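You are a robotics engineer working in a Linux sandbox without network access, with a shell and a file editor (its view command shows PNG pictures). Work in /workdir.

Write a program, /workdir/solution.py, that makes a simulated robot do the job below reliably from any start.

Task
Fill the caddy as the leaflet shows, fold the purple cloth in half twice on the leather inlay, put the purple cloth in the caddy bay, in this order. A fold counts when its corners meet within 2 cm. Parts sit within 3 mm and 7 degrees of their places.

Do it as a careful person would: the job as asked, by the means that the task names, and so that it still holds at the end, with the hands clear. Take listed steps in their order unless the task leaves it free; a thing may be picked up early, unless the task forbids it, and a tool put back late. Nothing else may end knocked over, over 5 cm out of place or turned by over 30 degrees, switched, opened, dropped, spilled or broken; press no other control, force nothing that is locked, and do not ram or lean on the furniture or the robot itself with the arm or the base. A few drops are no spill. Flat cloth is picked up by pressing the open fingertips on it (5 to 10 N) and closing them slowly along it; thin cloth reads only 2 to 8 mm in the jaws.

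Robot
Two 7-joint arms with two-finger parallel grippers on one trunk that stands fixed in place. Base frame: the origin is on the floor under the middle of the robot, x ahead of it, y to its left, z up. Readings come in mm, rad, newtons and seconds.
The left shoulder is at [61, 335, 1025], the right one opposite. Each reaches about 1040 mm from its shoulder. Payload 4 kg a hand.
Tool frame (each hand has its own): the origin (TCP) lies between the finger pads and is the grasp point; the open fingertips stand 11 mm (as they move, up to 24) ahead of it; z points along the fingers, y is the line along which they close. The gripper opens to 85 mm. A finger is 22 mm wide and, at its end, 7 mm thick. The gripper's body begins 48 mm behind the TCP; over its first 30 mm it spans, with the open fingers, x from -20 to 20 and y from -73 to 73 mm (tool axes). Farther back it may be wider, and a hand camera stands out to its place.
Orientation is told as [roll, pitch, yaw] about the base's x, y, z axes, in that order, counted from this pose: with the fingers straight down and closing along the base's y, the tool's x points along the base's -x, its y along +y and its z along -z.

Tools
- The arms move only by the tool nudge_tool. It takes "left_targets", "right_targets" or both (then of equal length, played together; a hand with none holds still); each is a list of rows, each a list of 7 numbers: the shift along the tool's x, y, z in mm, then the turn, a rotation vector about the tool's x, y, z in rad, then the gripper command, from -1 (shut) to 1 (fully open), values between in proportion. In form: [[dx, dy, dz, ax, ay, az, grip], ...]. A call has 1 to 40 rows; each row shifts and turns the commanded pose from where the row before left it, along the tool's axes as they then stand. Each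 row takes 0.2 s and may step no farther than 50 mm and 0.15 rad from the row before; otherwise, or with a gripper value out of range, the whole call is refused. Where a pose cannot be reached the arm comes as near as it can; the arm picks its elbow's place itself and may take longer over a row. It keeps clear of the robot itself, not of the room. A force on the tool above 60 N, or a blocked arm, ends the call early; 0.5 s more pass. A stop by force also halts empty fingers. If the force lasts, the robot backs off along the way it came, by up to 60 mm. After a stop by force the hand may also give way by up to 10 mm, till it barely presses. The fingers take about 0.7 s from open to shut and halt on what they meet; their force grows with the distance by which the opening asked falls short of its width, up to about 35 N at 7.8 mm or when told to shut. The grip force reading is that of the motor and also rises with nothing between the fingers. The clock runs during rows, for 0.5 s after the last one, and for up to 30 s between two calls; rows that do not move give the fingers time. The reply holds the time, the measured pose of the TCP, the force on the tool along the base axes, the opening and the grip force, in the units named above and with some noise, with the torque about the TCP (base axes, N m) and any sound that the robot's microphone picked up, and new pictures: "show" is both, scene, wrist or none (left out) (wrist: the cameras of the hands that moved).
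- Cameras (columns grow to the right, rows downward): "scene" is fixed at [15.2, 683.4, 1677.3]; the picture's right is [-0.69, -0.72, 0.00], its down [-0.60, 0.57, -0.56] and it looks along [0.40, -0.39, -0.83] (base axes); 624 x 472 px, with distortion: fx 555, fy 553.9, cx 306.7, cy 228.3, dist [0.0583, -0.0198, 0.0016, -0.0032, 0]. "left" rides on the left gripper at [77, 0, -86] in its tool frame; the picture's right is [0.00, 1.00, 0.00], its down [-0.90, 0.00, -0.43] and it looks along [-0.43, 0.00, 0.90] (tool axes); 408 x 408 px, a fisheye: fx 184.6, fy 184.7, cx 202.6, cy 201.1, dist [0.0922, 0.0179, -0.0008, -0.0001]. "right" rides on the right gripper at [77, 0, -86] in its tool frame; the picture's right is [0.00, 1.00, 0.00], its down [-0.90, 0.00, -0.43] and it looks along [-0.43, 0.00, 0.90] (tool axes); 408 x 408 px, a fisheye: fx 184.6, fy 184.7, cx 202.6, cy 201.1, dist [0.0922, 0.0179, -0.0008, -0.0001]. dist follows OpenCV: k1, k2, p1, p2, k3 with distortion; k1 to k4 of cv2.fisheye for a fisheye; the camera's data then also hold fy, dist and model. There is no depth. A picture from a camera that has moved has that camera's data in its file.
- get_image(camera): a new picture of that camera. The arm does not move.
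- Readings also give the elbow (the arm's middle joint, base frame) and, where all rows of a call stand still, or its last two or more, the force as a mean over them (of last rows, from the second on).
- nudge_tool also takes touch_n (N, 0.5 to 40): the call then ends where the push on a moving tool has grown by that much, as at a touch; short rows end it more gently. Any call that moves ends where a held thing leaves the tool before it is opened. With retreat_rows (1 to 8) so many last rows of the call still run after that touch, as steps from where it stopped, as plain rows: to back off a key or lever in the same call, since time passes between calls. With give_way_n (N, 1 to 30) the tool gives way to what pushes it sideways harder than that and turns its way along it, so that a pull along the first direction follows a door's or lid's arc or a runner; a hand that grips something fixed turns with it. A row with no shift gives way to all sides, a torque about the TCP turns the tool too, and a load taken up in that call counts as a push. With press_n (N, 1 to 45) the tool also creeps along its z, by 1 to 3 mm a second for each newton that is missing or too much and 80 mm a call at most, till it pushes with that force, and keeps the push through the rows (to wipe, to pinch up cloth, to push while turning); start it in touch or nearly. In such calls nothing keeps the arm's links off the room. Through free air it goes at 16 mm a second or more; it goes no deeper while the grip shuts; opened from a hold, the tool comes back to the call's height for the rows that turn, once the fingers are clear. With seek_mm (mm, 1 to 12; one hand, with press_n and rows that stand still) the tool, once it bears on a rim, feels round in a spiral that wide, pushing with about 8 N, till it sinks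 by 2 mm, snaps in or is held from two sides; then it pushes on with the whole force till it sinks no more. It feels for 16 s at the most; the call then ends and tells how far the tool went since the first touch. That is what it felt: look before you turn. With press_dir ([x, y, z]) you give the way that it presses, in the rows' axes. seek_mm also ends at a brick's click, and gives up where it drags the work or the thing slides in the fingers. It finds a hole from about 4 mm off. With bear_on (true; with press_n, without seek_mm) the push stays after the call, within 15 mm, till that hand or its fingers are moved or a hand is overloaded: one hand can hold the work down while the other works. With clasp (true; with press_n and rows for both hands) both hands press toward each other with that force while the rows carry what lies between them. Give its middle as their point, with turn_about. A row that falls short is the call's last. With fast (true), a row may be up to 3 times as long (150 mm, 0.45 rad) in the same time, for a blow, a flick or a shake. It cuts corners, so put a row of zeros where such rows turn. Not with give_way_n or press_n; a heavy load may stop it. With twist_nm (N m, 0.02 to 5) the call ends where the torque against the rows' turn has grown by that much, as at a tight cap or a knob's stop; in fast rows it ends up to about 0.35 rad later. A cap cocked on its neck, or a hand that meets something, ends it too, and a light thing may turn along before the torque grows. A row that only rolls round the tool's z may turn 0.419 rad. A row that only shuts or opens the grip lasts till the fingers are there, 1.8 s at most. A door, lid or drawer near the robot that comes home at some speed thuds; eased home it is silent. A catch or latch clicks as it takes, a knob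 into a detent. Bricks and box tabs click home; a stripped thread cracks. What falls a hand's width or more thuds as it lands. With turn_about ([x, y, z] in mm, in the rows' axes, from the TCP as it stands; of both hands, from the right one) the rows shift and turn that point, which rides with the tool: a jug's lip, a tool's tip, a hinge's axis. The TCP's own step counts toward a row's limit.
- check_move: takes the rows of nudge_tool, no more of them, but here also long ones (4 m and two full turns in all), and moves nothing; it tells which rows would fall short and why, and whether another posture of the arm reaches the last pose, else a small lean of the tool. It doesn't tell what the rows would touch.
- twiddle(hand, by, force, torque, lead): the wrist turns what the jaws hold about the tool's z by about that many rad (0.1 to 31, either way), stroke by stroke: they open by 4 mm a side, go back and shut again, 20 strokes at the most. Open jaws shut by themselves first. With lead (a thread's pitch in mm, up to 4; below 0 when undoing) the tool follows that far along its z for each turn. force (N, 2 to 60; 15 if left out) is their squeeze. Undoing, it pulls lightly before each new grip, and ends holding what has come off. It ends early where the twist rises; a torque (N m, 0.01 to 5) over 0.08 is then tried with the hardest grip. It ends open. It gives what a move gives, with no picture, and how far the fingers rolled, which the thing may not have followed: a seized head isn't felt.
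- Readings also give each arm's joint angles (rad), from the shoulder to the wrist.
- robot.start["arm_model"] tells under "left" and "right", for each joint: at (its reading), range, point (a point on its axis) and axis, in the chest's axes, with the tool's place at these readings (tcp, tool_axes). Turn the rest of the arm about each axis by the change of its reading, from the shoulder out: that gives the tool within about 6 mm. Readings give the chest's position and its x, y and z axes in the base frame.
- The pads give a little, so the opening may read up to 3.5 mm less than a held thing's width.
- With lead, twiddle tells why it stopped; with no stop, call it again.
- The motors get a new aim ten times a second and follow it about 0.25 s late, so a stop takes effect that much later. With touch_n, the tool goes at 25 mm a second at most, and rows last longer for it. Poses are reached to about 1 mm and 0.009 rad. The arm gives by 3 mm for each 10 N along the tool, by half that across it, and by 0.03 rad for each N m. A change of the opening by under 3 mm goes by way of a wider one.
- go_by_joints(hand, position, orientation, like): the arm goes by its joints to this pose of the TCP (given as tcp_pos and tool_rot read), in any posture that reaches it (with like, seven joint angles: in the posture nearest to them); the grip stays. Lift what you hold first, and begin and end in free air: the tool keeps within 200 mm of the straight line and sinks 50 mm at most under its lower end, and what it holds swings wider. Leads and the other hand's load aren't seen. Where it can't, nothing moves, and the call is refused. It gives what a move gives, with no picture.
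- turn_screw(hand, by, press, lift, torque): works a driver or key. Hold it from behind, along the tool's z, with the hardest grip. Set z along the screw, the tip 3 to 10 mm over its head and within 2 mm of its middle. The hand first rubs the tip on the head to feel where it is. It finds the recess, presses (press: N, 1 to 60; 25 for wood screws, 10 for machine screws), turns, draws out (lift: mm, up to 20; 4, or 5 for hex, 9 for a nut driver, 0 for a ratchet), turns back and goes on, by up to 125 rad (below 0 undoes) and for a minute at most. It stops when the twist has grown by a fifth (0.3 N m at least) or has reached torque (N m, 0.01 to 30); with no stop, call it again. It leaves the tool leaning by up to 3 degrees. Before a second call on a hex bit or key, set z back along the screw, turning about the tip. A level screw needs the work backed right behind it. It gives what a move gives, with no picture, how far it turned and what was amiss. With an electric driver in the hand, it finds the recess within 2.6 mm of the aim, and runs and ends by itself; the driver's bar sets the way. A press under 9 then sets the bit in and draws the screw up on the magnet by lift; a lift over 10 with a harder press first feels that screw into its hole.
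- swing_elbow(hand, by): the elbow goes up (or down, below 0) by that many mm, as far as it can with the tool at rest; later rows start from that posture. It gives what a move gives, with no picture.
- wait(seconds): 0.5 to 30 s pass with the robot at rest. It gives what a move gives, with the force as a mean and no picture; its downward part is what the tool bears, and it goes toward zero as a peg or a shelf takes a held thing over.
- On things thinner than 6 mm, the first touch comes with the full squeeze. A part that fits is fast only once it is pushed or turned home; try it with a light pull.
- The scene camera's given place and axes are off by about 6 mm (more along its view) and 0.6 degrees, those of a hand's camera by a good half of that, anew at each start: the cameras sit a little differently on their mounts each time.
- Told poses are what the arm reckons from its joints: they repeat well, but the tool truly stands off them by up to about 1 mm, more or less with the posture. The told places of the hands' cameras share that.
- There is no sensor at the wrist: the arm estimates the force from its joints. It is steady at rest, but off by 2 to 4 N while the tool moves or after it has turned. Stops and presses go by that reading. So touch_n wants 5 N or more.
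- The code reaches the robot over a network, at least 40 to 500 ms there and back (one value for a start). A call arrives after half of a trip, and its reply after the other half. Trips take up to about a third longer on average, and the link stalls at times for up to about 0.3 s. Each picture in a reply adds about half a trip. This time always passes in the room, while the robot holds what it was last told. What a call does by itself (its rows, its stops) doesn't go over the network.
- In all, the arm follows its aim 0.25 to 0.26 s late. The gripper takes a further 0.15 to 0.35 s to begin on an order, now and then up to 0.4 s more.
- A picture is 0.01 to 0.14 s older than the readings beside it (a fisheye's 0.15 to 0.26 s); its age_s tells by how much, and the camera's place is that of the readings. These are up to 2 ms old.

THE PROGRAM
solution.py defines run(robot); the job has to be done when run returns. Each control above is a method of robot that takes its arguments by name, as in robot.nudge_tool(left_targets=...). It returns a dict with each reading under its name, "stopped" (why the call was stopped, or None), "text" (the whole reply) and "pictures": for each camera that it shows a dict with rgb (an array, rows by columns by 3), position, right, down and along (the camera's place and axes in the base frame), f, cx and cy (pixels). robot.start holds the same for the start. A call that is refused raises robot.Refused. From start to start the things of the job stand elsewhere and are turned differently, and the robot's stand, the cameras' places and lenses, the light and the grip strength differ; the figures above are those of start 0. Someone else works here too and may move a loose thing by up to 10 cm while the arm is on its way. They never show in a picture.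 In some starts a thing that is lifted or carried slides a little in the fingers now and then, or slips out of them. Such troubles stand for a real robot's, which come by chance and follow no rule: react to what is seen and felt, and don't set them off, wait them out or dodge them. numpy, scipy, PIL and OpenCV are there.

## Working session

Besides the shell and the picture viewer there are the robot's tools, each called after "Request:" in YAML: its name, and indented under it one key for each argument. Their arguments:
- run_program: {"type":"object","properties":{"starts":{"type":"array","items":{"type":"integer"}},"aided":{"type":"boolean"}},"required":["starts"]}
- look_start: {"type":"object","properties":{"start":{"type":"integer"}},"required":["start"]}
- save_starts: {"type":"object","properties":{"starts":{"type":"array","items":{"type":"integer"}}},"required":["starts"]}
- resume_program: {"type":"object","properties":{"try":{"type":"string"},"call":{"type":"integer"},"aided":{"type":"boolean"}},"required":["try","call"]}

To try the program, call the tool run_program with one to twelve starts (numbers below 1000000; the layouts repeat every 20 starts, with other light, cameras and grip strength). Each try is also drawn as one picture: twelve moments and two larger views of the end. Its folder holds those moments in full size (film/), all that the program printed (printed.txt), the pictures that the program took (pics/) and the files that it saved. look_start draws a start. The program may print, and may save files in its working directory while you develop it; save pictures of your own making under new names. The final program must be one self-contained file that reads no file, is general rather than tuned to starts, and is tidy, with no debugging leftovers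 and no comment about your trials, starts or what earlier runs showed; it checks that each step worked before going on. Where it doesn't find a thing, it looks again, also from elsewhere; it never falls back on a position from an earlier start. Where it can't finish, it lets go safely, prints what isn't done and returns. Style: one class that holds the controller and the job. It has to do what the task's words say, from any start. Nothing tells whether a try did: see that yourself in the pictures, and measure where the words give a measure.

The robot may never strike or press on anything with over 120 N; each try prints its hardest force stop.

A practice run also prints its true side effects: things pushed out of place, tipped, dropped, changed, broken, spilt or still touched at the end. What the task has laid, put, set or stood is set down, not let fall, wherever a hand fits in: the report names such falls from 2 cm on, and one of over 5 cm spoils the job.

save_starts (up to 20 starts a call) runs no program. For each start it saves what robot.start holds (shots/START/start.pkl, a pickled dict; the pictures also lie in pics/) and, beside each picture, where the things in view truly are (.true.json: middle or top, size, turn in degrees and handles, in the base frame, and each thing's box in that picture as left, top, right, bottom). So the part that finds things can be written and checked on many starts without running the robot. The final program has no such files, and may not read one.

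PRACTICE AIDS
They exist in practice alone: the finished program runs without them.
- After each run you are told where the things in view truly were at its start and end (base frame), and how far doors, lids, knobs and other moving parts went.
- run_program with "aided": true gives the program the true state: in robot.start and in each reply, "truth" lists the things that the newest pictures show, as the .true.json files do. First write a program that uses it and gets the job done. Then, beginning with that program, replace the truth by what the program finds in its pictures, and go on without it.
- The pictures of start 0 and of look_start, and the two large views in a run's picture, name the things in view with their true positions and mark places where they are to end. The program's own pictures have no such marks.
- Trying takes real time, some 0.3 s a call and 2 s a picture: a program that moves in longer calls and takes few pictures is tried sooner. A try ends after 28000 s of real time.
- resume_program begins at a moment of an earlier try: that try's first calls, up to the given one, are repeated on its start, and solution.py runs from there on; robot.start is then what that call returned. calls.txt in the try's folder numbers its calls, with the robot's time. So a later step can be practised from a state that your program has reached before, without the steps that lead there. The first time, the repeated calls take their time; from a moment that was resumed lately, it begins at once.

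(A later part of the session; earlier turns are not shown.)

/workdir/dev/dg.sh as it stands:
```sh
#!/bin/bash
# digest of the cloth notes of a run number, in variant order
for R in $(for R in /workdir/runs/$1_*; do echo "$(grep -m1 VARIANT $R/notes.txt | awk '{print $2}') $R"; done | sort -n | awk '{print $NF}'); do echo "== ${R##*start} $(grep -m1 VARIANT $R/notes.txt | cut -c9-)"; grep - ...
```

```bash
cd /workdir; ./dev/dg.sh 093 '^cloth|pinched|hang|has_moved' | cut -c1-110
```

```text
== 281 0 14,-3
 pk pinched 185 w 4.2 1.9 al [-106 -106 109 105] ac [241 -9 -11 238] d 219 tz 2.8 2.4
 hang 188 w 1.9 1.9 al [15 -13 -6 9] ac [238 239 -10 -11] z [17 11 14 11]
cloth 200 size [129 259] strip L [14 -1 0] R [4 1 -1]
 pk pinched 211 w 2.7 3.0 al [-90 91 88 -95] ac [-19 -11 -8 -4] d 97 tz 2.6 3.0
 hang 213 w 2.7 3.0 al [-9 -19 4 2] ac [-7 -20 -8 0] z [14 23 15 13]
cloth 225 size [138 131] SPREAD 23 al [-4 3 3 -2] ac [1 -13 2 10] z [2 4 1 1]
cloth 245 size [129 131] SPREAD 16 al [-7 0 8 -1] ac [1 -1 -5 4] z [6 10 6 6]
== 286 0 14,-3
 pk pinched 183 w 2.0 2.0 al [-111 -105 109 105] ac [238 -12 -11 238] d 219 tz 3.1 2.6
 hang 186 w 2.0 2.0 al [14 7 -12 -6] ac [238 239 -10 -9] z [18 11 12 11]
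cloth 198 size [131 258] strip L [21 2 0] R [3 2 -1]
 pk pinched 211 w 2.7 3.1 al [-89 85 84 -93] ac [-21 -18 -13 -6] d 97 tz 2.8 3.3
 hang 213 w 2.4 3.1 al [-10 -28 3 0] ac [0 -18 -10 -1] z [13 23 17 15]
cloth 225 size [133 132] SPREAD 23 al [-5 1 5 0] ac [9 -13 -3 6] z [2 3 1 2]
cloth 240 size [130 126] SPREAD 27 al [-8 -5 8 4] ac [7 6 -15 2] z [6 10 6 7]
== 291 0 14,-3
 pk pinched 184 w 2.0 2.3 al [-107 -106 110 104] ac [237 -13 -14 235] d 214 tz 2.4 3.0
 hang 187 w 2.0 2.0 al [18 3 -6 -6] ac [234 238 -11 -13] z [19 12 11 11]
cloth 199 size [130 254] strip L [12 -2 -1] R [4 0 0]
 pk pinched 211 w 2.9 4.3 al [-92 91 91 -91] ac [-16 -10 -6 -5] d 97 tz 2.3 3.2
 hang 213 w 2.9 4.0 al [-3 -11 -2 -3] ac [-1 -11 -3 5] z [11 12 12 10]
cloth 225 size [130 128] SPREAD 15 al [-3 -2 5 0] ac [2 -8 -1 7] z [2 4 1 2]
cloth 247 size [107 132] SPREAD 14 al [-4 -5 8 1] ac [-2 2 -2 3] z [6 8 6 6]
cloth 253 size [115 130] SPREAD 26 al [-3 -12 11 4] ac [-3 8 -3 -2] z [6 8 6 6]
cloth 259 size [121 131] SPREAD 35 al [-4 -16 14 6] ac [-3 13 -6 -3] z [6 8 6 7]
== 298 0 14,-3
 pk pinched 189 w 2.1 2.4 al [-108 -106 109 106] ac [239 -11 -12 238] d 218 tz 2.5 2.5
 hang 192 w 2.1 2.1 al [13 8 -10 0] ac [236 238 -10 -11] z [17 10 16 13]
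cloth 205 size [129 257] strip L [11 0 -1] R [1 1 -1]
 pk pinched 220 w 45.3 48.9 al [-112 111 110 -111] ac [-20 -10 -6 -10] d 93 tz 0.5 0.2
cloth 229 size [134 248] strip L [10 -1 -1] R [4 0 -1]
 pk pinched 242 w 3.3 3.9 al [-92 93 92 -88] ac [-7 3 7 -3] d 97 tz 2.9 2.9
 hang 244 w 2.7 3.6 al [-10 -14 2 0] ac [4 -1 6 6] z [14 13 13 11]
cloth 256 size [131 129] SPREAD 12 al [-2 -3 4 0] ac [0 -6 4 2] z [3 4 1 2]
cloth 278 size [123 133] SPREAD 15 al [-4 -6 6 4] ac [-1 6 -1 -4] z [7 9 6 7]
== 280 1 14,-0.5
 pk pinched 211 w 2.4 2.4 al [-105 -107 105 104] ac [239 -10 -14 235] d 217 tz 3.0 3.0
 hang 214 w 2.0 2.0 al [16 -27 -10 2] ac [235 238 -10 -13] z [20 19 13 15]
cloth 226 size [128 258] strip L [3 -7 -1] R [8 -6 0]
 pk pinched 241 w 4.0 3.5 al [-91 92 96 -80] ac [-17 -5 2 -15] d 95 tz 3.4 3.0
 hang 243 w 3.5 3.3 al [-11 -13 7 -5] ac [-7 -14 -7 1] z [17 16 16 10]
cloth 255 size [125 133] SPREAD 19 al [-1 -2 9 -6] ac [5 -6 -5 5] z [2 3 1 1]
cloth 274 size [128 126] SPREAD 25 al [-1 -2 10 -6] ac [4 -2 -10 9] z [6 7 6 6]
== 287 1 14,-0.5
 pk pinched 190 w 1.9 1.9 al [-110 -104 108 105] ac [236 -14 -15 234] d 217 tz 3.1 3.9
 hang 193 w 1.9 1.6 al [17 5 -11 1] ac [236 239 -10 -12] z [19 12 13 11]
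cloth 205 size [129 257] strip L [19 1 0] R [0 2 -1]
 pk pinched 218 w 2.4 2.9 al [-91 89 83 -94] ac [-19 -15 -15 -4] d 98 tz 2.9 3.2
 hang 220 w 2.4 2.9 al [-4 -23 11 4] ac [-2 -17 -8 -4] z [13 18 16 16]
cloth 232 size [131 130] SPREAD 15 al [-4 -2 4 2] ac [7 -8 -2 4] z [2 4 1 2]
cloth 250 size [122 129] SPREAD 9 al [-5 -3 5 3] ac [1 0 -1 0] z [6 9 6 6]
== 294 1 14,-0.5
 pk pinched 189 w 2.2 3.3 al [-110 -107 105 106] ac [237 -13 -17 232] d 217 tz 2.3 4.2
 hang 192 w 2.2 1.9 al [12 7 -13 -6] ac [231 235 -13 -16] z [16 10 16 13]
cloth 205 size [129 255] strip L [10 -2 -1] R [2 -1 0]
 pk pinched 218 w 3.0 3.3 al [-93 91 91 -88] ac [-10 -4 0 -3] d 99 tz 2.6 3.3
 hang 220 w 3.0 3.3 al [-9 -14 5 5] ac [-2 -7 3 6] z [15 14 13 11]
cloth 232 size [132 130] SPREAD 17 al [-1 -2 7 -4] ac [-1 -9 1 8] z [1 3 1 1]
cloth 250 size [124 130] SPREAD 10 al [1 -4 5 -1] ac [-5 4 0 1] z [6 9 6 6]
== 299 1 14,-0.5
 pk pinched 189 w 1.9 1.9 al [-107 -105 108 104] ac [238 -12 -14 235] d 217 tz 2.7 3.1
 hang 192 w 1.9 1.9 al [14 6 -11 -2] ac [236 240 -9 -11] z [19 13 12 11]
cloth 204 size [128 254] strip L [11 -2 -1] R [2 -1 0]
 pk pinched 219 w 3.1 5.6 al [-91 91 91 -90] ac [-7 -10 -6 0] d 93 tz 2.2 3.4
 hang 221 w 3.1 3.1 al [-9 -13 0 -3] ac [4 -1 -1 -3] z [15 15 15 12]
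cloth 233 size [137 134] SPREAD 18 al [-2 -3 8 -4] ac [7 0 -8 0] z [3 4 1 2]
cloth 261 size [133 133] SPREAD 15 al [-3 -1 7 -4] ac [4 1 -6 1] z [2 4 1 1]
cloth 277 size [117 134] SPREAD 33 al [-8 -6 23 -8] ac [3 2 -6 1] z [7 7 6 6]
cloth 283 size [126 135] SPREAD 34 al [-9 -9 25 -7] ac [3 2 -3 -2] z [7 8 6 6]
== 290 2 14,2
 pk pinched 182 w 2.3 3.1 al [-110 -108 102 106] ac [238 -11 -16 234] d 218 tz 2.3 3.0
 hang 185 w 2.0 2.0 al [6 2 -12 -10] ac [232 238 -10 -17] z [18 13 14 21]
cloth 196 size [130 258] strip L [12 -5 -1] R [11 -6 0]
 pk pinched 209 w 2.7 3.9 al [-93 90 103 -90] ac [-19 -11 6 -7] d 95 tz 2.6 3.1
 hang 211 w 2.7 3.5 al [-16 -19 2 5] ac [-5 -16 6 28] z [14 15 12 1]
cloth 222 size [147 136] SPREAD 43 al [3 2 5 -10] ac [-7 -17 0 24] z [1 1 1 1]
cloth 244 size [125 128] SPREAD 44 al [-2 -2 13 -10] ac [-2 -11 -12 24] z [6 9 6 6]
== 295 2 14,2
 pk pinched 190 w 2.1 3.2 al [-110 -106 106 101] ac [236 -14 -14 235] d 214 tz 2.9 3.6
 hang 193 w 2.1 2.3 al [10 7 -1 0] ac [237 240 -9 -11] z [19 12 7 7]
cloth 206 size [130 257] strip L [10 -3 -1] R [2 -2 0]
 pk pinched 220 w 3.2 3.2 al [-95 90 89 -92] ac [-15 -11 -10 -7] d 96 tz 2.9 2.8
 hang 222 w 3.2 3.2 al [-15 -20 11 5] ac [-8 -15 3 4] z [17 19 16 14]
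cloth 234 size [140 130] SPREAD 21 al [-1 0 3 -2] ac [-2 -12 4 9] z [1 3 1 1]
cloth 258 size [138 128] SPREAD 20 al [-3 2 3 -2] ac [-1 -12 5 8] z [1 4 1 1]
cloth 280 size [104 134] SPREAD 14 al [-3 -1 5 -1] ac [1 -8 4 3] z [7 9 5 6]
cloth 286 size [111 135] SPREAD 20 al [-4 1 5 -2] ac [2 -13 6 5] z [7 9 6 6]
cloth 292 size [117 133] SPREAD 20 al [-4 1 4 -1] ac [2 -13 6 5] z [7 10 6 6]
cloth 308 size [115 132] SPREAD 14 al [-3 -1 3 1] ac [1 -7 6 0] z [7 10 6 7]
cloth 314 size [124 129] SPREAD 14 al [-4 -4 5 3] ac [2 -6 4 0] z [7 9 6 7]
== 296 2 14,2
 pk pinched 189 w 7.6 2.1 al [-86 -106 111 92] ac [247 -2 -8 239] d 215 tz 3.0 2.1
 pk pinched 209 w 2.3 2.1 al [-84 -107 107 73] ac [247 -1 -1 246] d 211 tz 3.0 2.1
 hang 212 w 2.3 2.1 al [6 2 0 1] ac [236 247 -2 1] z [44 25 10 11]
cloth 223 size [130 259] strip L [24 -4 0] R [12 -3 0]
 pk pinched 235 w 2.8 4.8 al [-95 83 88 -91] ac [-19 -8 1 8] d 85 tz 2.7 3.3
 hang 237 w 2.8 3.2 al [-8 -18 14 -10] ac [9 2 -17 -1] z [18 18 29 14]
cloth 248 size [126 132] SPREAD 28 al [-2 -4 11 -4] ac [11 3 -15 0] z [2 3 1 1]
cloth 268 size [123 129] SPREAD 26 al [-1 -1 5 -2] ac [12 4 -13 -3] z [8 9 6 7]
== 297 2 14,2
 pk pinched 188 w 2.1 3.2 al [-108 -107 101 104] ac [239 -11 -16 233] d 216 tz 3.0 3.2
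 hang 191 w 2.1 2.1 al [9 -23 -15 -14] ac [230 237 -11 -16] z [19 16 15 21]
cloth 203 size [130 257] strip L [14 -6 -1] R [13 -6 0]
 pk pinched 216 w 2.8 6.0 al [-81 82 94 -89] ac [-35 -19 -4 -12] d 90 tz 2.9 4.2
 hang 218 w 2.8 3.2 al [-19 -25 -5 -5] ac [-7 -23 -9 4] z [15 17 21 11]
cloth 230 size [138 131] SPREAD 31 al [-3 0 9 -6] ac [0 -14 -2 16] z [1 1 1 1]
cloth 256 size [123 128] SPREAD 18 al [-4 -7 11 0] ac [4 -8 -5 9] z [6 8 6 6]
```

```bash
cd /workdir; for b in 087 093; do ./dev/dg.sh $b 'SPREAD|tip_r|c0 |cdown|rub |pinch_middle F' | sed -E 's/^cloth [0-9]+ //; s/ z \[.*//; s/tip_ridge [0-9]+ /T/; s/ (c0|cdown) [0-9]+/ \1/; s/rub [0-9]+//' | awk '/^==/{printf "\n%s %s\n",$1,$2;next} /^ T|^  w|^ w/{printf "%s;",$0;next} {print}' | grep -v "^$" ; done | awk '/^==/{h=$0;next} {if(h){print h;h=""}; print}' | cut -c1-130 | head -130
```

```text
== 262
size [131 133] SPREAD 18 al [3 0 4 -6] ac [3 -9 -2 9]
  w [9.6]; T35 w 4.9; c0 w 4.9 al [-65 -68 -61 -74] ac [-36 -41 -39 -34]
 cdown w 4.9 al [-63 -68 -54 -73] ac [-37 -40 -44 -37]
size [111 138] SPREAD 23 al [0 -2 12 -9] ac [4 -5 -4 5]
size [118 138] SPREAD 22 al [-1 -1 11 -9] ac [4 -8 -3 7]
== 263
size [132 130] SPREAD 14 al [-2 -2 7 -3] ac [2 -6 -3 7]
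 pinch_middle False 10 12 () edges 51.1 -73.3
size [131 128] SPREAD 14 al [-2 -2 7 -3] ac [2 -6 -3 7]
  w [9.5]; T35 w 6.0; c0 w 6.0 al [-66 -57 -55 -67] ac [-46 -51 -51 -45]
 cdown w 6.0 al [-66 -69 -55 -64] ac [-46 -38 -52 -49]
size [126 133] SPREAD 14 al [-3 -4 7 0] ac [0 4 -3 -2]
== 264
size [136 127] SPREAD 17 al [-1 -1 3 -2] ac [0 -9 2 8]
  w [7.7]; T35 w 3.5; c0 w 3.5 al [-65 -59 -63 -69] ac [-56 -46 -52 -50]
 cdown w 3.5 al [-69 -55 -67 -71] ac [-52 -51 -49 -50]
size [136 125] SPREAD 19 al [-2 2 2 -2] ac [0 -11 4 7]
== 265
size [128 132] SPREAD 12 al [-4 -3 6 1] ac [0 -5 -1 6]
  w [4.0]; c0 w 4.0 al [-69 -57 -60 -66] ac [-47 -51 -50 -44]
 cdown w 4.0 al [-73 -69 -63 -68] ac [-38 -39 -43 -39]
size [126 128] SPREAD 14 al [-5 -1 5 1] ac [3 -9 3 4]
== 268
size [132 139] SPREAD 10 al [1 0 4 -6] ac [4 -4 1 -2]
  w [10.9]; T35 w 7.3; T-35 w 4.7; c0 w 4.7 al [-61 -64 -60 -70] ac [-51 -44 -53 -59]
 cdown w 4.4 al [-63 -66 -52 -67] ac [-50 -42 -61 -64]
size [129 138] SPREAD 21 al [0 -5 10 -5] ac [4 10 -5 -8]
== 269
size [131 128] SPREAD 12 al [-2 -2 5 -1] ac [2 -7 -1 5]
  w [9.6]; T35 w 3.6; c0 w 3.6 al [-66 -56 -62 -65] ac [-49 -53 -49 -47]
 cdown w 3.6 al [-68 -71 -61 -66] ac [-44 -35 -49 -45]
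size [116 128] SPREAD 9 al [-3 -2 4 0] ac [1 -1 0 0]
size [125 128] SPREAD 10 al [-3 -1 4 0] ac [1 -6 2 3]
== 270
size [113 133] SPREAD 37 al [-1 -2 4 0] ac [-11 -8 26 -8]
  w [6.1]; c0 w 6.1 al [-66 -66 -59 -66] ac [-33 -30 -6 -30]
 cdown w 4.8 al [-66 -66 -55 -61] ac [-35 -29 -16 -35]
size [104 138] SPREAD 21 al [-4 -4 6 1] ac [-6 0 12 -7]
size [110 134] SPREAD 20 al [-4 -4 7 2] ac [-4 -4 13 -5]
size [122 131] SPREAD 35 al [-5 -3 7 1] ac [0 -17 17 0]
== 272
size [130 129] SPREAD 16 al [-2 -2 6 -2] ac [0 -8 -1 8]
  w [11.6]; T35 w 5.2; c0 w 5.2 al [-65 -67 -54 -67] ac [-40 -46 -44 -37]
 cdown w 4.3 al [-67 -70 -54 -65] ac [-36 -41 -44 -37]
size [108 132] SPREAD 14 al [-3 -4 9 -2] ac [4 -5 -3 4]
size [121 129] SPREAD 13 al [-3 -3 8 -2] ac [2 -7 -2 6]
== 273
size [129 129] SPREAD 23 al [-4 -4 13 -5] ac [3 -3 -7 7]
  w [7.1]; T35 w 3.7; c0 w 3.7 al [-64 -56 -44 -64] ac [-54 -55 -64 -52]
 cdown w 3.7 al [-70 -70 -44 -66] ac [-47 -44 -62 -50]
size [112 134] SPREAD 33 al [-6 -8 18 -3] ac [3 7 -12 1]
size [111 134] SPREAD 32 al [-6 -8 18 -3] ac [4 7 -12 2]
size [121 135] SPREAD 32 al [-6 -9 18 -3] ac [4 6 -11 2]
== 281
size [138 131] SPREAD 23 al [-4 3 3 -2] ac [1 -13 2 10]
  w [9.9]; T35 w 3.4; c0 w 3.4 al [-74 -63 -67 -73] ac [-49 -49 -50 -42]
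 cdown w 3.4 al [-77 -72 -60 -72] ac [-46 -39 -58 -45]
size [129 131] SPREAD 16 al [-7 0 8 -1] ac [1 -1 -5 4]
== 286
size [133 132] SPREAD 23 al [-5 1 5 0] ac [9 -13 -3 6]
  w [3.7]; c0 w 3.7 al [-72 -50 -65 -65] ac [-50 -60 -53 -50]
 cdown w 3.7 al [-75 -69 -56 -63] ac [-44 -45 -69 -49]
size [130 126] SPREAD 27 al [-8 -5 8 4] ac [7 6 -15 2]
== 291
size [130 128] SPREAD 15 al [-3 -2 5 0] ac [2 -8 -1 7]
  w [10.8]; T35 w 4.0; c0 w 4.0 al [-71 -64 -62 -69] ac [-48 -47 -50 -45]
 cdown w 3.6 al [-71 -71 -61 -67] ac [-46 -39 -52 -44]
size [107 132] SPREAD 14 al [-4 -5 8 1] ac [-2 2 -2 3]
size [115 130] SPREAD 26 al [-3 -12 11 4] ac [-3 8 -3 -2]
size [121 131] SPREAD 35 al [-4 -16 14 6] ac [-3 13 -6 -3]
== 298
size [131 129] SPREAD 12 al [-2 -3 4 0] ac [0 -6 4 2]
  w [9.9]; T35 w 6.9; c0 w 6.9 al [-71 -61 -65 -69] ac [-46 -52 -41 -44]
 cdown w 6.3 al [-70 -72 -60 -63] ac [-48 -41 -50 -52]
size [123 133] SPREAD 15 al [-4 -6 6 4] ac [-1 6 -1 -4]
== 280
size [125 133] SPREAD 19 al [-1 -2 9 -6] ac [5 -6 -5 5]
  w [9.2]; T35 w 4.0; c0 w 4.0 al [-69 -67 -64 -76] ac [-29 -40 -40 -22]
 cdown w 3.5 al [-67 -70 -60 -73] ac [-32 -36 -43 -24]
size [128 126] SPREAD 25 al [-1 -2 10 -6] ac [4 -2 -10 9]
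== 287
size [131 130] SPREAD 15 al [-4 -2 4 2] ac [7 -8 -2 4]
  w [4.8]; c0 w 4.8 al [-75 -61 -68 -69] ac [-39 -53 -45 -42]
 cdown w 4.8 al [-75 -71 -66 -67] ac [-40 -42 -43 -40]
size [122 129] SPREAD 9 al [-5 -3 5 3] ac [1 0 -1 0]
== 294
size [132 130] SPREAD 17 al [-1 -2 7 -4] ac [-1 -9 1 8]
  w [3.7]; c0 w 3.7 al [-66 -67 -61 -72] ac [-52 -40 -49 -43]
 cdown w 3.7 al [-66 -72 -62 -69] ac [-50 -30 -46 -45]
size [124 130] SPREAD 10 al [1 -4 5 -1] ac [-5 4 0 1]
== 299
size [137 134] SPREAD 18 al [-2 -3 8 -4] ac [7 0 -8 0]
  w [9.6]; T35 w 8.1; T-35 w 7.1; T35 w 9.3; cdown w 9.3 al [-73 -69 -64 -75] ac [-36 -38 -46 -36]
 pinch_middle False 10 12 () edges 53.1 -70.2
size [133 133] SPREAD 15 al [-3 -1 7 -4] ac [4 1 -6 1]
  w [5.3]; c0 w 5.3 al [-65 -54 -57 -67] ac [-32 -41 -43 -34]
 cdown w 4.3 al [-66 -59 -46 -67] ac [-26 -35 -35 -30]
size [117 134] SPREAD 33 al [-8 -6 23 -8] ac [3 2 -6 1]
size [126 135] SPREAD 34 al [-9 -9 25 -7] ac [3 2 -3 -2]
== 290
size [147 136] SPREAD 43 al [3 2 5 -10] ac [-7 -17 0 24]
  w [10.9]; T35 w 5.9; c0 w 5.9 al [-61 -53 -54 -76] ac [-47 -59 -52 -25]
 cdown w 4.3 al [-67 -67 -53 -77] ac [-38 -46 -57 -18]
size [125 128] SPREAD 44 al [-2 -2 13 -10] ac [-2 -11 -12 24]
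== 295
size [140 130] SPREAD 21 al [-1 0 3 -2] ac [-2 -12 4 9]
  w [9.9]; T35 w 8.1; T-35 w 8.7; T35 w 8.1; cdown w 8.1 al [-71 -61 -66 -71] ac [-52 -53 -46 -43]
 pinch_middle False 10 12 () edges 52.6 -71.9
size [138 128] SPREAD 20 al [-3 2 3 -2] ac [-1 -12 5 8]
  w [7.1]; T35 w 4.4; c0 w 4.4 al [-72 -67 -67 -73] ac [-39 -49 -34 -34]
 cdown w 3.9 al [-72 -70 -64 -71] ac [-38 -44 -34 -37]
size [104 134] SPREAD 14 al [-3 -1 5 -1] ac [1 -8 4 3]
size [111 135] SPREAD 20 al [-4 1 5 -2] ac [2 -13 6 5]
size [117 133] SPREAD 20 al [-4 1 4 -1] ac [2 -13 6 5]
  w [4.8]; c0 w 4.8 al [-66 -54 -60 -66] ac [-40 -55 -34 -37]
 cdown w 4.4 al [-71 -70 -64 -67] ac [-32 -38 -28 -34]
size [115 132] SPREAD 14 al [-3 -1 3 1] ac [1 -7 6 0]
size [124 129] SPREAD 14 al [-4 -4 5 3] ac [2 -6 4 0]
== 296
size [126 132] SPREAD 28 al [-2 -4 11 -4] ac [11 3 -15 0]
  w [3.7]; c0 w 3.7 al [-65 -63 -57 -68] ac [-36 -44 -62 -50]
 cdown w 3.7 al [-68 -67 -65 -70] ac [-30 -38 -56 -46]
size [123 129] SPREAD 26 al [-1 -1 5 -2] ac [12 4 -13 -3]
== 297
size [138 131] SPREAD 31 al [-3 0 9 -6] ac [0 -14 -2 16]
  w [9.9]; T35 w 8.7; T-35 w 3.7; c0 w 3.7 al [-69 -69 -58 -69] ac [-37 -46 -49 -34]
 cdown w 3.7 al [-71 -70 -54 -67] ac [-32 -44 -49 -36]
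size [123 128] SPREAD 18 al [-4 -7 11 0] ac [4 -8 -5 9]
```

```bash
cd /workdir && ls && ls src dev && wc -l src/* && cat mk.sh && cat dev/queue.txt | head -30
```

```text
dev
mk.sh
pics
runs
shots
solution.py
src
src_040
src_086
start0
v
dev:
all.py
base.py
base2.py
cam.py
cl.py
cn.sh
dg.sh
e1.py
e10.py
e11.py
e12.py
e13.py
e14.py
e15.py
e16.py
e17.py
e18.py
e19.py
e2.py
e20.py
e21.py
e22.py
e23.py
e3.py
e4.py
e5.py
e6.py
e7.py
e8.py
e9.py
ed.py
h1.py
hs.py
lastpics.py
lib.py
m0.py
m1.py
m10.py
m11.py
m12.py
m13.py
m14.py
m15.py
m16.py
m17.py
m18.py
m19.py
m2.py
m20.py
m21.py
m22.py
m23.py
m24.py
m25.py
m26.py
m27.py
m28.py
m29.py
m3.py
m30.py
m4.py
m5.py
m6.py
m7.py
m8.py
m9.py
nn.sh
p1.py
pick.py
queue.txt
shape.py
sheet.py
show.py
slides.py
strips.py
t1.py
t10.py
t11.py
t12.py
t13.py
t14.py
t15.py
t16.py
t17.py
t18.py
t19.py
t2.py
t20.py
t21.py
t22.py
t23.py
t24.py
t25.py
t26.py
t27.py
t28.py
t29.py
t3.py
t30.py
t31.py
t32.py
t33.py
t34.py
t35.py
t36.py
t37.py
t4.py
t5.py
t6.py
t7.py
t8.py
t9.py
wrap.py

src:
a_head.py
b_geom.py
c_view.py
c_wparts.py
c_xcloth.py
d_ctl.py
e_parts.py
f_cloth.py
   96 src/a_head.py
  111 src/b_geom.py
  230 src/c_view.py
  111 src/c_wparts.py
   64 src/c_xcloth.py
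  151 src/d_ctl.py
  293 src/e_parts.py
  264 src/f_cloth.py
 1320 total
#!/bin/bash
# mk.sh [devmain [run call]...]
cd /workdir; if [ -n "$1" ]; then cat src/[a-z]_*.py dev/wrap.py dev/$1.py > solution.py; else cat src/[a-z]_*.py > solution.py; fi
if [ -n "$2" ]; then shift; python - "$@" >> solution.py <<'P'
import sys,pickle,base64,os
a=sys.argv[1:]; S=[]
for r,n in zip(a[::2],a[1::2]):
    S.append((base64.b64encode(pickle.load(open('runs/'+r+'/snap.pkl','rb'))[int(n)]),int(n)))
print('\nSTATE=%r'%S)
P
fi
python -c "import ast;ast.parse(open('solution.py').read())"; python -m pyflakes solution.py 2>/dev/null | head
0 14,-3
1 14,-0.5
2 14,2
```

```bash
cd /workdir && cat src/f_cloth.py
```

```text
    # ------------------------------------------------------------ folding the cloth

    def look_at_cloth(self, near=None, z=TABLE_Z + 3):
        """Measures the cloth from straight above; without a guess of its place, from high over the inlay first."""
        for _ in range(4):
            middle, height = (self.inlay[:3], 1000) if near is None else (near[:3], 900)
            self.cloth = find_cloth(self.look(camera_over(middle, height, [0, 0, 0])), middle, z)
            near = self.cloth and self.cloth.corners.mean(0)
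            if self.cloth and height == 900 and norm((near - middle)[:2]) < 25:
                return self.cloth
        raise Trouble('the cloth is not in sight')

    def grip_poses(self, hand, grip, spots, opening=0.0):
        """A hand's poses while the middle of the pinched line is at the spots [x, y, z, way, roll]."""
        spots = np.atleast_2d(spots)
        points = spots[:, :3] + grip.across * toward(spots[:, 3] + 90)
        outward = grip.camera * np.sign(grip.across)
        headings = spots[:, 3] + 90 * outward
        headings += self.facing(hand, points[0], headings[0]) - headings[0]
        tilts, rolls = np.full(len(spots), -grip.lean * grip.camera), spots[:, 4] * outward
        return tips_at(points, np.c_[headings, tilts, rolls], opening)

    def grip_paths(self, grips, spots):
        return {hand: self.grip_poses(hand, grip, spots) for hand, grip in grips.items()}

    def lay_spots(self, fold, half, change=(0, 0, 0)):
        """The spots of a fold's path, as near to its start as they can be with all of the cloth on the inlay."""
        path = np.array(fold.path, float)
        start = np.insert(np.add(fold.start, change), 2, TABLE_Z + 1).astype(float)
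        covered = placed(start, list(product(path[-1, 0] * np.array([0.2, 1.1]), (-half - 20, half + 20), [0])))
        covered = (covered - self.inlay[:3]) @ yawed(self.inlay[3])
        over = np.clip(covered, 5 - INLAY_SIDE / 2, INLAY_SIDE / 2 - 5) - covered
        start[:2] += (yawed(self.inlay[3]) @ (over.max(0) + over.min(0)))[:2]
        return np.c_[placed(start, path[:, [0, 0, 1]] * [1, 0, 1]), np.full(len(path), start[3]), path[:, 2]]

    def lift_spots(self, pick, lay):
        """The spots from the pinch straight up and over to the start of the path."""
        return np.vstack([pick + [0, 0, 12, 0, 0], np.linspace(np.r_[pick[:2], lay[0, 2], pick[3:]], lay[0], 4)])

    def pinched_line(self, fold, points):
        """The spot halfway between the hands' points, and how far from it they are."""
        line = (points['left'] - points['right'])[:2]
        way = fold.start[2] + wrap(azimuth(line) - 90 - fold.start[2])
        return np.r_[(points['left'] + points['right'])[:2] / 2, TABLE_Z + 4, way, 0], norm(line) / 2

    def plan_pinch(self, fold):
        """The spot where the cloth is pinched, and each hand's grip, leaning outward no more than its reach asks."""
        pick, half = self.pinched_line(fold, pinch_points(self.cloth, fold))
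        spots, grips = self.lift_spots(pick, self.lay_spots(fold, half)), {}
        for hand, side in zip(HANDS, (1, -1)):
            for lean in range(LEAST_LEAN, 36, 5):
                grips[hand] = Grip(side * half, fold.cameras, lean)
                if norm(wrist_of(self.grip_poses(hand, grips[hand], spots)) - self.shoulder[hand]).max() < 690:
                    break
        return pick, grips

    def plan_lay(self, fold, pick, grips):
        """A path for the fold that both arms can follow from where they are."""
        obstacles = self.obstacles(None)
        changes = np.array(list(product((0, -30, 30, 60), (0, -30, 30, -60), (0, -8, 8, -16))))
        for change in changes[norm(changes * [1, 1, 3]).argsort(kind='stable')]:
            lay = self.lay_spots(fold, abs(grips['left'].across), change)
            paths = self.grip_paths(grips, np.vstack([pick, self.lift_spots(pick, lay)[1:], lay[1:]]))
            if min(hand_clearance(path, 24, obstacles).min() for path in paths.values()) > 5 and self.in_reach(paths):
                return lay
        raise Trouble('the arms cannot lay the cloth down together')

    def rub(self, openings, force):
        """Presses the fingertips on the cloth and slides them slowly to these openings."""
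        for _ in range(3):
            counts = {hand: max(1, int(abs(self.opening[hand] - last) / 3.7)) for hand, last in openings.items()}
            rows = np.arange(-5, max(counts.values()) + 1)
            paths = {hand: [np.r_[self.aim[hand], np.interp(row, (0, counts[hand]), (self.opening[hand], last))]
                            for row in rows] for hand, last in openings.items()}
            if self.move(paths, rest=3, press_n=force):
                return
            self.opening.update({hand: self.width(hand) for hand in openings})

    def leave(self, goals, step=20):
        """Takes open hands off the cloth, also where a call ends early because the cloth has left the fingers."""
        return any(self.move({hand: [goal] for hand, goal in goals.items()}, step=step) for _ in range(3))

    def lift_hands(self, hands, by):
        self.leave({hand: raised(self.aim[hand], by) for hand in hands})

    def withdraw(self):
        """Takes both hands up and apart, and the right one out of the way."""
        apart = 60 * unit((self.aim['left'] - self.aim['right'])[:3] * [1, 1, 0])
        self.move({hand: [np.r_[self.aim[hand][:2] + side * apart[:2], CLEAR_Z + 30, self.aim[hand][3:5], 0]]
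                   for hand, side in zip(HANDS, (1, -1))})
        pose = self.aim['right']
        self.go('right', np.r_[min(pose[0], 400), self.inlay[1] - 330, pose[2] + 40, pose[3:]])
        self.ease_arm('right', HOME['right'])

    def hover(self, fold, pick, grips):
        """Brings the hands to a little above their pinches; the right one comes in low, under the left arm."""
        near = self.grip_paths(grips, pick + [0, 0, 45, 0, 0])
        left, right = (np.r_[near[hand][0], fold.opening] for hand in HANDS)
        apart = np.r_[25 * toward(pick[3] + 90), 0, 0, 0, 0]
        self.travel('left', np.r_[(left + apart)[:2], CLEAR_Z, left[3:]])
        self.travel('right', np.r_[min(right[0], 400), self.inlay[1] - 330, CLEAR_Z, right[3:]])
        self.lift_elbow('right')
        self.go('right', np.r_[(right[:2] + self.aim['right'][:2]) / 2, right[2:]], right - apart)
        if not self.move(near):
            raise Trouble('the hands do not get to the cloth')

    def has_cloth(self, hands, least=0.7, most=np.inf):
        return all(least <= self.width(hand) < most for hand in hands)

    def fingertips(self):
        return {hand: self.pose(hand)[:3] + tip_length(0) * tool_axes(self.pose(hand))[:, 2] for hand in HANDS}

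    def sits_evenly(self, fold):
        """Whether each hand sees its pinch on the line where it was meant to be."""
        self.move({hand: [self.aim[hand]] for hand in HANDS}, show='wrist')
        pick, half = self.pinched_line(fold, self.fingertips())
        views = View(self.reply, self.mount, self.cast), View(self.reply, np.zeros(7), self.cast, 'right')
        return all(abs(side_middle(view, pick, across) + fold.shift + 1.5) < fold.leeway
                   for view, across in zip(views, (half, -half)))

    def pinch(self, fold, pick, grips, strict):
        """Pinches the cloth with both hands; tells whether it sits well in both, and else lets go of it."""
        goals = {hand: self.grip_poses(hand, grip, pick, fold.opening)[0] for hand, grip in grips.items()}
        self.move({hand: [goal] for hand, goal in goals.items()}, step=15, rest=1)
        self.settle(goals)
        self.rub(dict.fromkeys(HANDS, 0), 9)
        if self.has_cloth(HANDS, most=fold.thickest if strict else 14):
            if not strict or not fold.leeway or self.sits_evenly(fold):
                return True
        self.rub(dict.fromkeys(HANDS, min(fold.opening + 10, FULL_OPENING)), 4)
        self.lift_hands(HANDS, 50)
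        return False

    def lay(self, fold, grips, lay):
        """Lifts the pinched cloth, lays it down double and lets go."""
        pick, half = self.pinched_line(fold, self.fingertips())
        grips = {hand: grip._replace(across=np.sign(grip.across) * (half - 0.5)) for hand, grip in grips.items()}
        for spots, rest in ((self.lift_spots(pick, lay), 2), (lay[1:], 0)):
            if not self.move(self.grip_paths(grips, spots), step=15, rest=rest) or not self.has_cloth(HANDS, 0.3):
                raise Trouble('the cloth was not laid down')
        self.set_jaws(HANDS, 24)
        slant = np.sin(np.radians(lay[-1, 4])) * toward(lay[-1, 3])
        for ahead, up in ((32, 25), (52, 70)):
            spot = lay[-1] + [*(ahead * slant + up * UP), 0, -up * lay[-1, 4] / 250]
            self.leave({hand: poses[0] for hand, poses in self.grip_paths(grips, spot).items()}, step=12)

    def check_size(self, size, way):
        if abs(cloth_size(self.cloth, cloth_axis(self.cloth, way)) - size).max() > 30:
            raise Trouble('the cloth does not lie folded in half')

    def fold_cloth(self, fold):
        for attempt in range(6):
            pick, grips = self.plan_pinch(fold)
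            self.hover(fold, pick, grips)
            lay = self.plan_lay(fold, pick, grips)
            if not has_moved(self.cloth, self.look()) and self.pinch(fold, pick, grips, attempt < 3):
                break
            self.withdraw()
            self.look_at_cloth(pick)
        else:
            raise Trouble('the fingers do not get hold of the cloth')
        self.lay(fold, grips, lay)
        self.withdraw()
        self.look_at_cloth(0.75 * lay[-1] + 0.25 * lay[0])
        self.check_size(fold.size, lay[-1, 3])

    # ------------------------------------------------------------ the cloth into the bay

    def lies_in_bay(self):
        border = (self.cloth.border - self.caddy[:3]) @ yawed(self.caddy[3])
        return (abs(border[:, :2] - BAY_MIDDLE) < BAY_SIZE / 2).all()

    def pinch_middle(self, ahead, aside, opening=80, force=9):
        """Pinches the folded cloth near its middle; tells whether the jaws have shut on all of its layers."""
        way = cloth_axis(self.cloth, FOLDS[-1].start[2])
        point = placed(np.r_[self.cloth.corners.mean(0)[:2], TABLE_Z + 8, way], [ahead, aside, 0])
        goal = tips_at(point, [way, 0, 0], opening)
        self.travel('left', np.r_[raised(goal, 60), opening])
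        if has_moved(self.cloth, self.look()):
            return False
        self.go('left', goal, step=15, rest=1)
        self.settle({'left': goal})
        self.rub({'left': 0}, force)
        for roll in (35, -35, 35):
            if self.width('left') > 7:
                self.tip_ridge(np.r_[point[:2], TABLE_Z + 4], way, roll)
        if self.has_cloth(['left'], most=7):
            return True
        self.spread_out()
        return False

    def tip_ridge(self, point, way, roll):
        """Tips over a flat top of the gathered ridge, which holds the jaws apart, and shuts them again."""
        self.move({'left': [np.r_[tips_at(point, [way, 0, 0], 16), 16]]}, step=5, rest=3)
        self.move({'left': [tips_at(point, [way, 0, roll], 16)]}, step=8, rest=1)
        self.set_jaws(['left'], 0, rest=5)
        self.move({'left': [tips_at(point, [way, 0, 0])]}, step=8)

    def spread_out(self):
        """Lets go of the cloth so that the opening fingers smooth the pinch out of it."""
        self.rub({'left': 80}, 5)
        self.lift_hands(['left'], 100)

    def carry_cloth(self, ahead, aside):
        heading = self.aim['left'][3]
        heading += wrap(self.caddy[3] - heading, 90)
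        bay = np.r_[placed(self.caddy, [*BAY_MIDDLE, -HOLE_DEPTH]), heading]
        path = tips_at(placed(bay, np.add(LANDING, [ahead, aside, 0])), [heading, 0, 0])
        self.lift_hands(['left'], 130)
        self.go('left', path[0], step=20, rest=2)
        self.go('left', *path[1:], step=11)
        self.spread_out()

    def smooth_cloth(self, opening=54):
        """Draws what is left of the pinch out of the folded cloth."""
        for _ in range(2):
            way = cloth_axis(self.cloth, FOLDS[-1].start[2])
            if cloth_size(self.cloth, way)[1] > CLOTH_SIDE / 2 - 8:
                break
            goal = tips_at(np.r_[self.cloth.corners.mean(0)[:2], TABLE_Z + 14], [way, 0, 0], opening)
            self.travel('left', np.r_[raised(goal, 60), opening])
            self.go('left', goal, step=15)
            self.spread_out()
            self.look_at_cloth(goal, TABLE_Z + 6)

    def stow_cloth(self):
        self.find_holes(self.look(camera_over(placed(self.caddy, [20, 0, 0]), CLEAR_Z + 30, [0, 15, 0])))
        for ahead, aside in CARRY_GRIPS:
            if self.pinch_middle(ahead, aside):
                self.carry_cloth(ahead, aside)
            self.look_at_cloth(self.aim['left'], TABLE_Z + 6)
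            self.smooth_cloth()
            if self.lies_in_bay():
                return self.check_size(FOLDS[-1].size, 0)
        raise Trouble('the cloth is not in the bay')

    # ------------------------------------------------------------ the whole job

    def let_go(self):
        """Sets down what the hands still hold and takes them up."""
        holding = [hand for hand in HANDS if self.opening[hand] == 0]
        if holding:
            self.move({hand: [raised(self.aim[hand], TABLE_Z + 25 - self.aim[hand][2])] for hand in holding},
                      step=10, touch_n=6)
            self.set_jaws(holding, min(FULL_OPENING, 25 + max(map(self.width, holding))))
        self.move({hand: [raised(self.aim[hand], max(0, CLEAR_Z + 30 - self.aim[hand][2]))] for hand in HANDS}, step=25)

    def work(self):
        steps = [('find the inlay and the caddy', self.survey), ('fill the caddy', self.fill_caddy),
                 ('find the cloth', self.look_at_cloth), ('fold the cloth once', lambda: self.fold_cloth(FOLDS[0])),
                 ('fold it again', lambda: self.fold_cloth(FOLDS[1])), ('put it in the bay', self.stow_cloth)]
        try:
            while steps:
                steps[0][1]()
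                del steps[0]
            print('The caddy is filled and the folded cloth lies in its bay.')
        except (Trouble, self.robot.Refused) as trouble:
            print(f"Stopped: {trouble}. Not done: {'; '.join(name for name, _ in steps)}.")
        self.let_go()


def run(robot):
    CaddyJob(robot).work()
```

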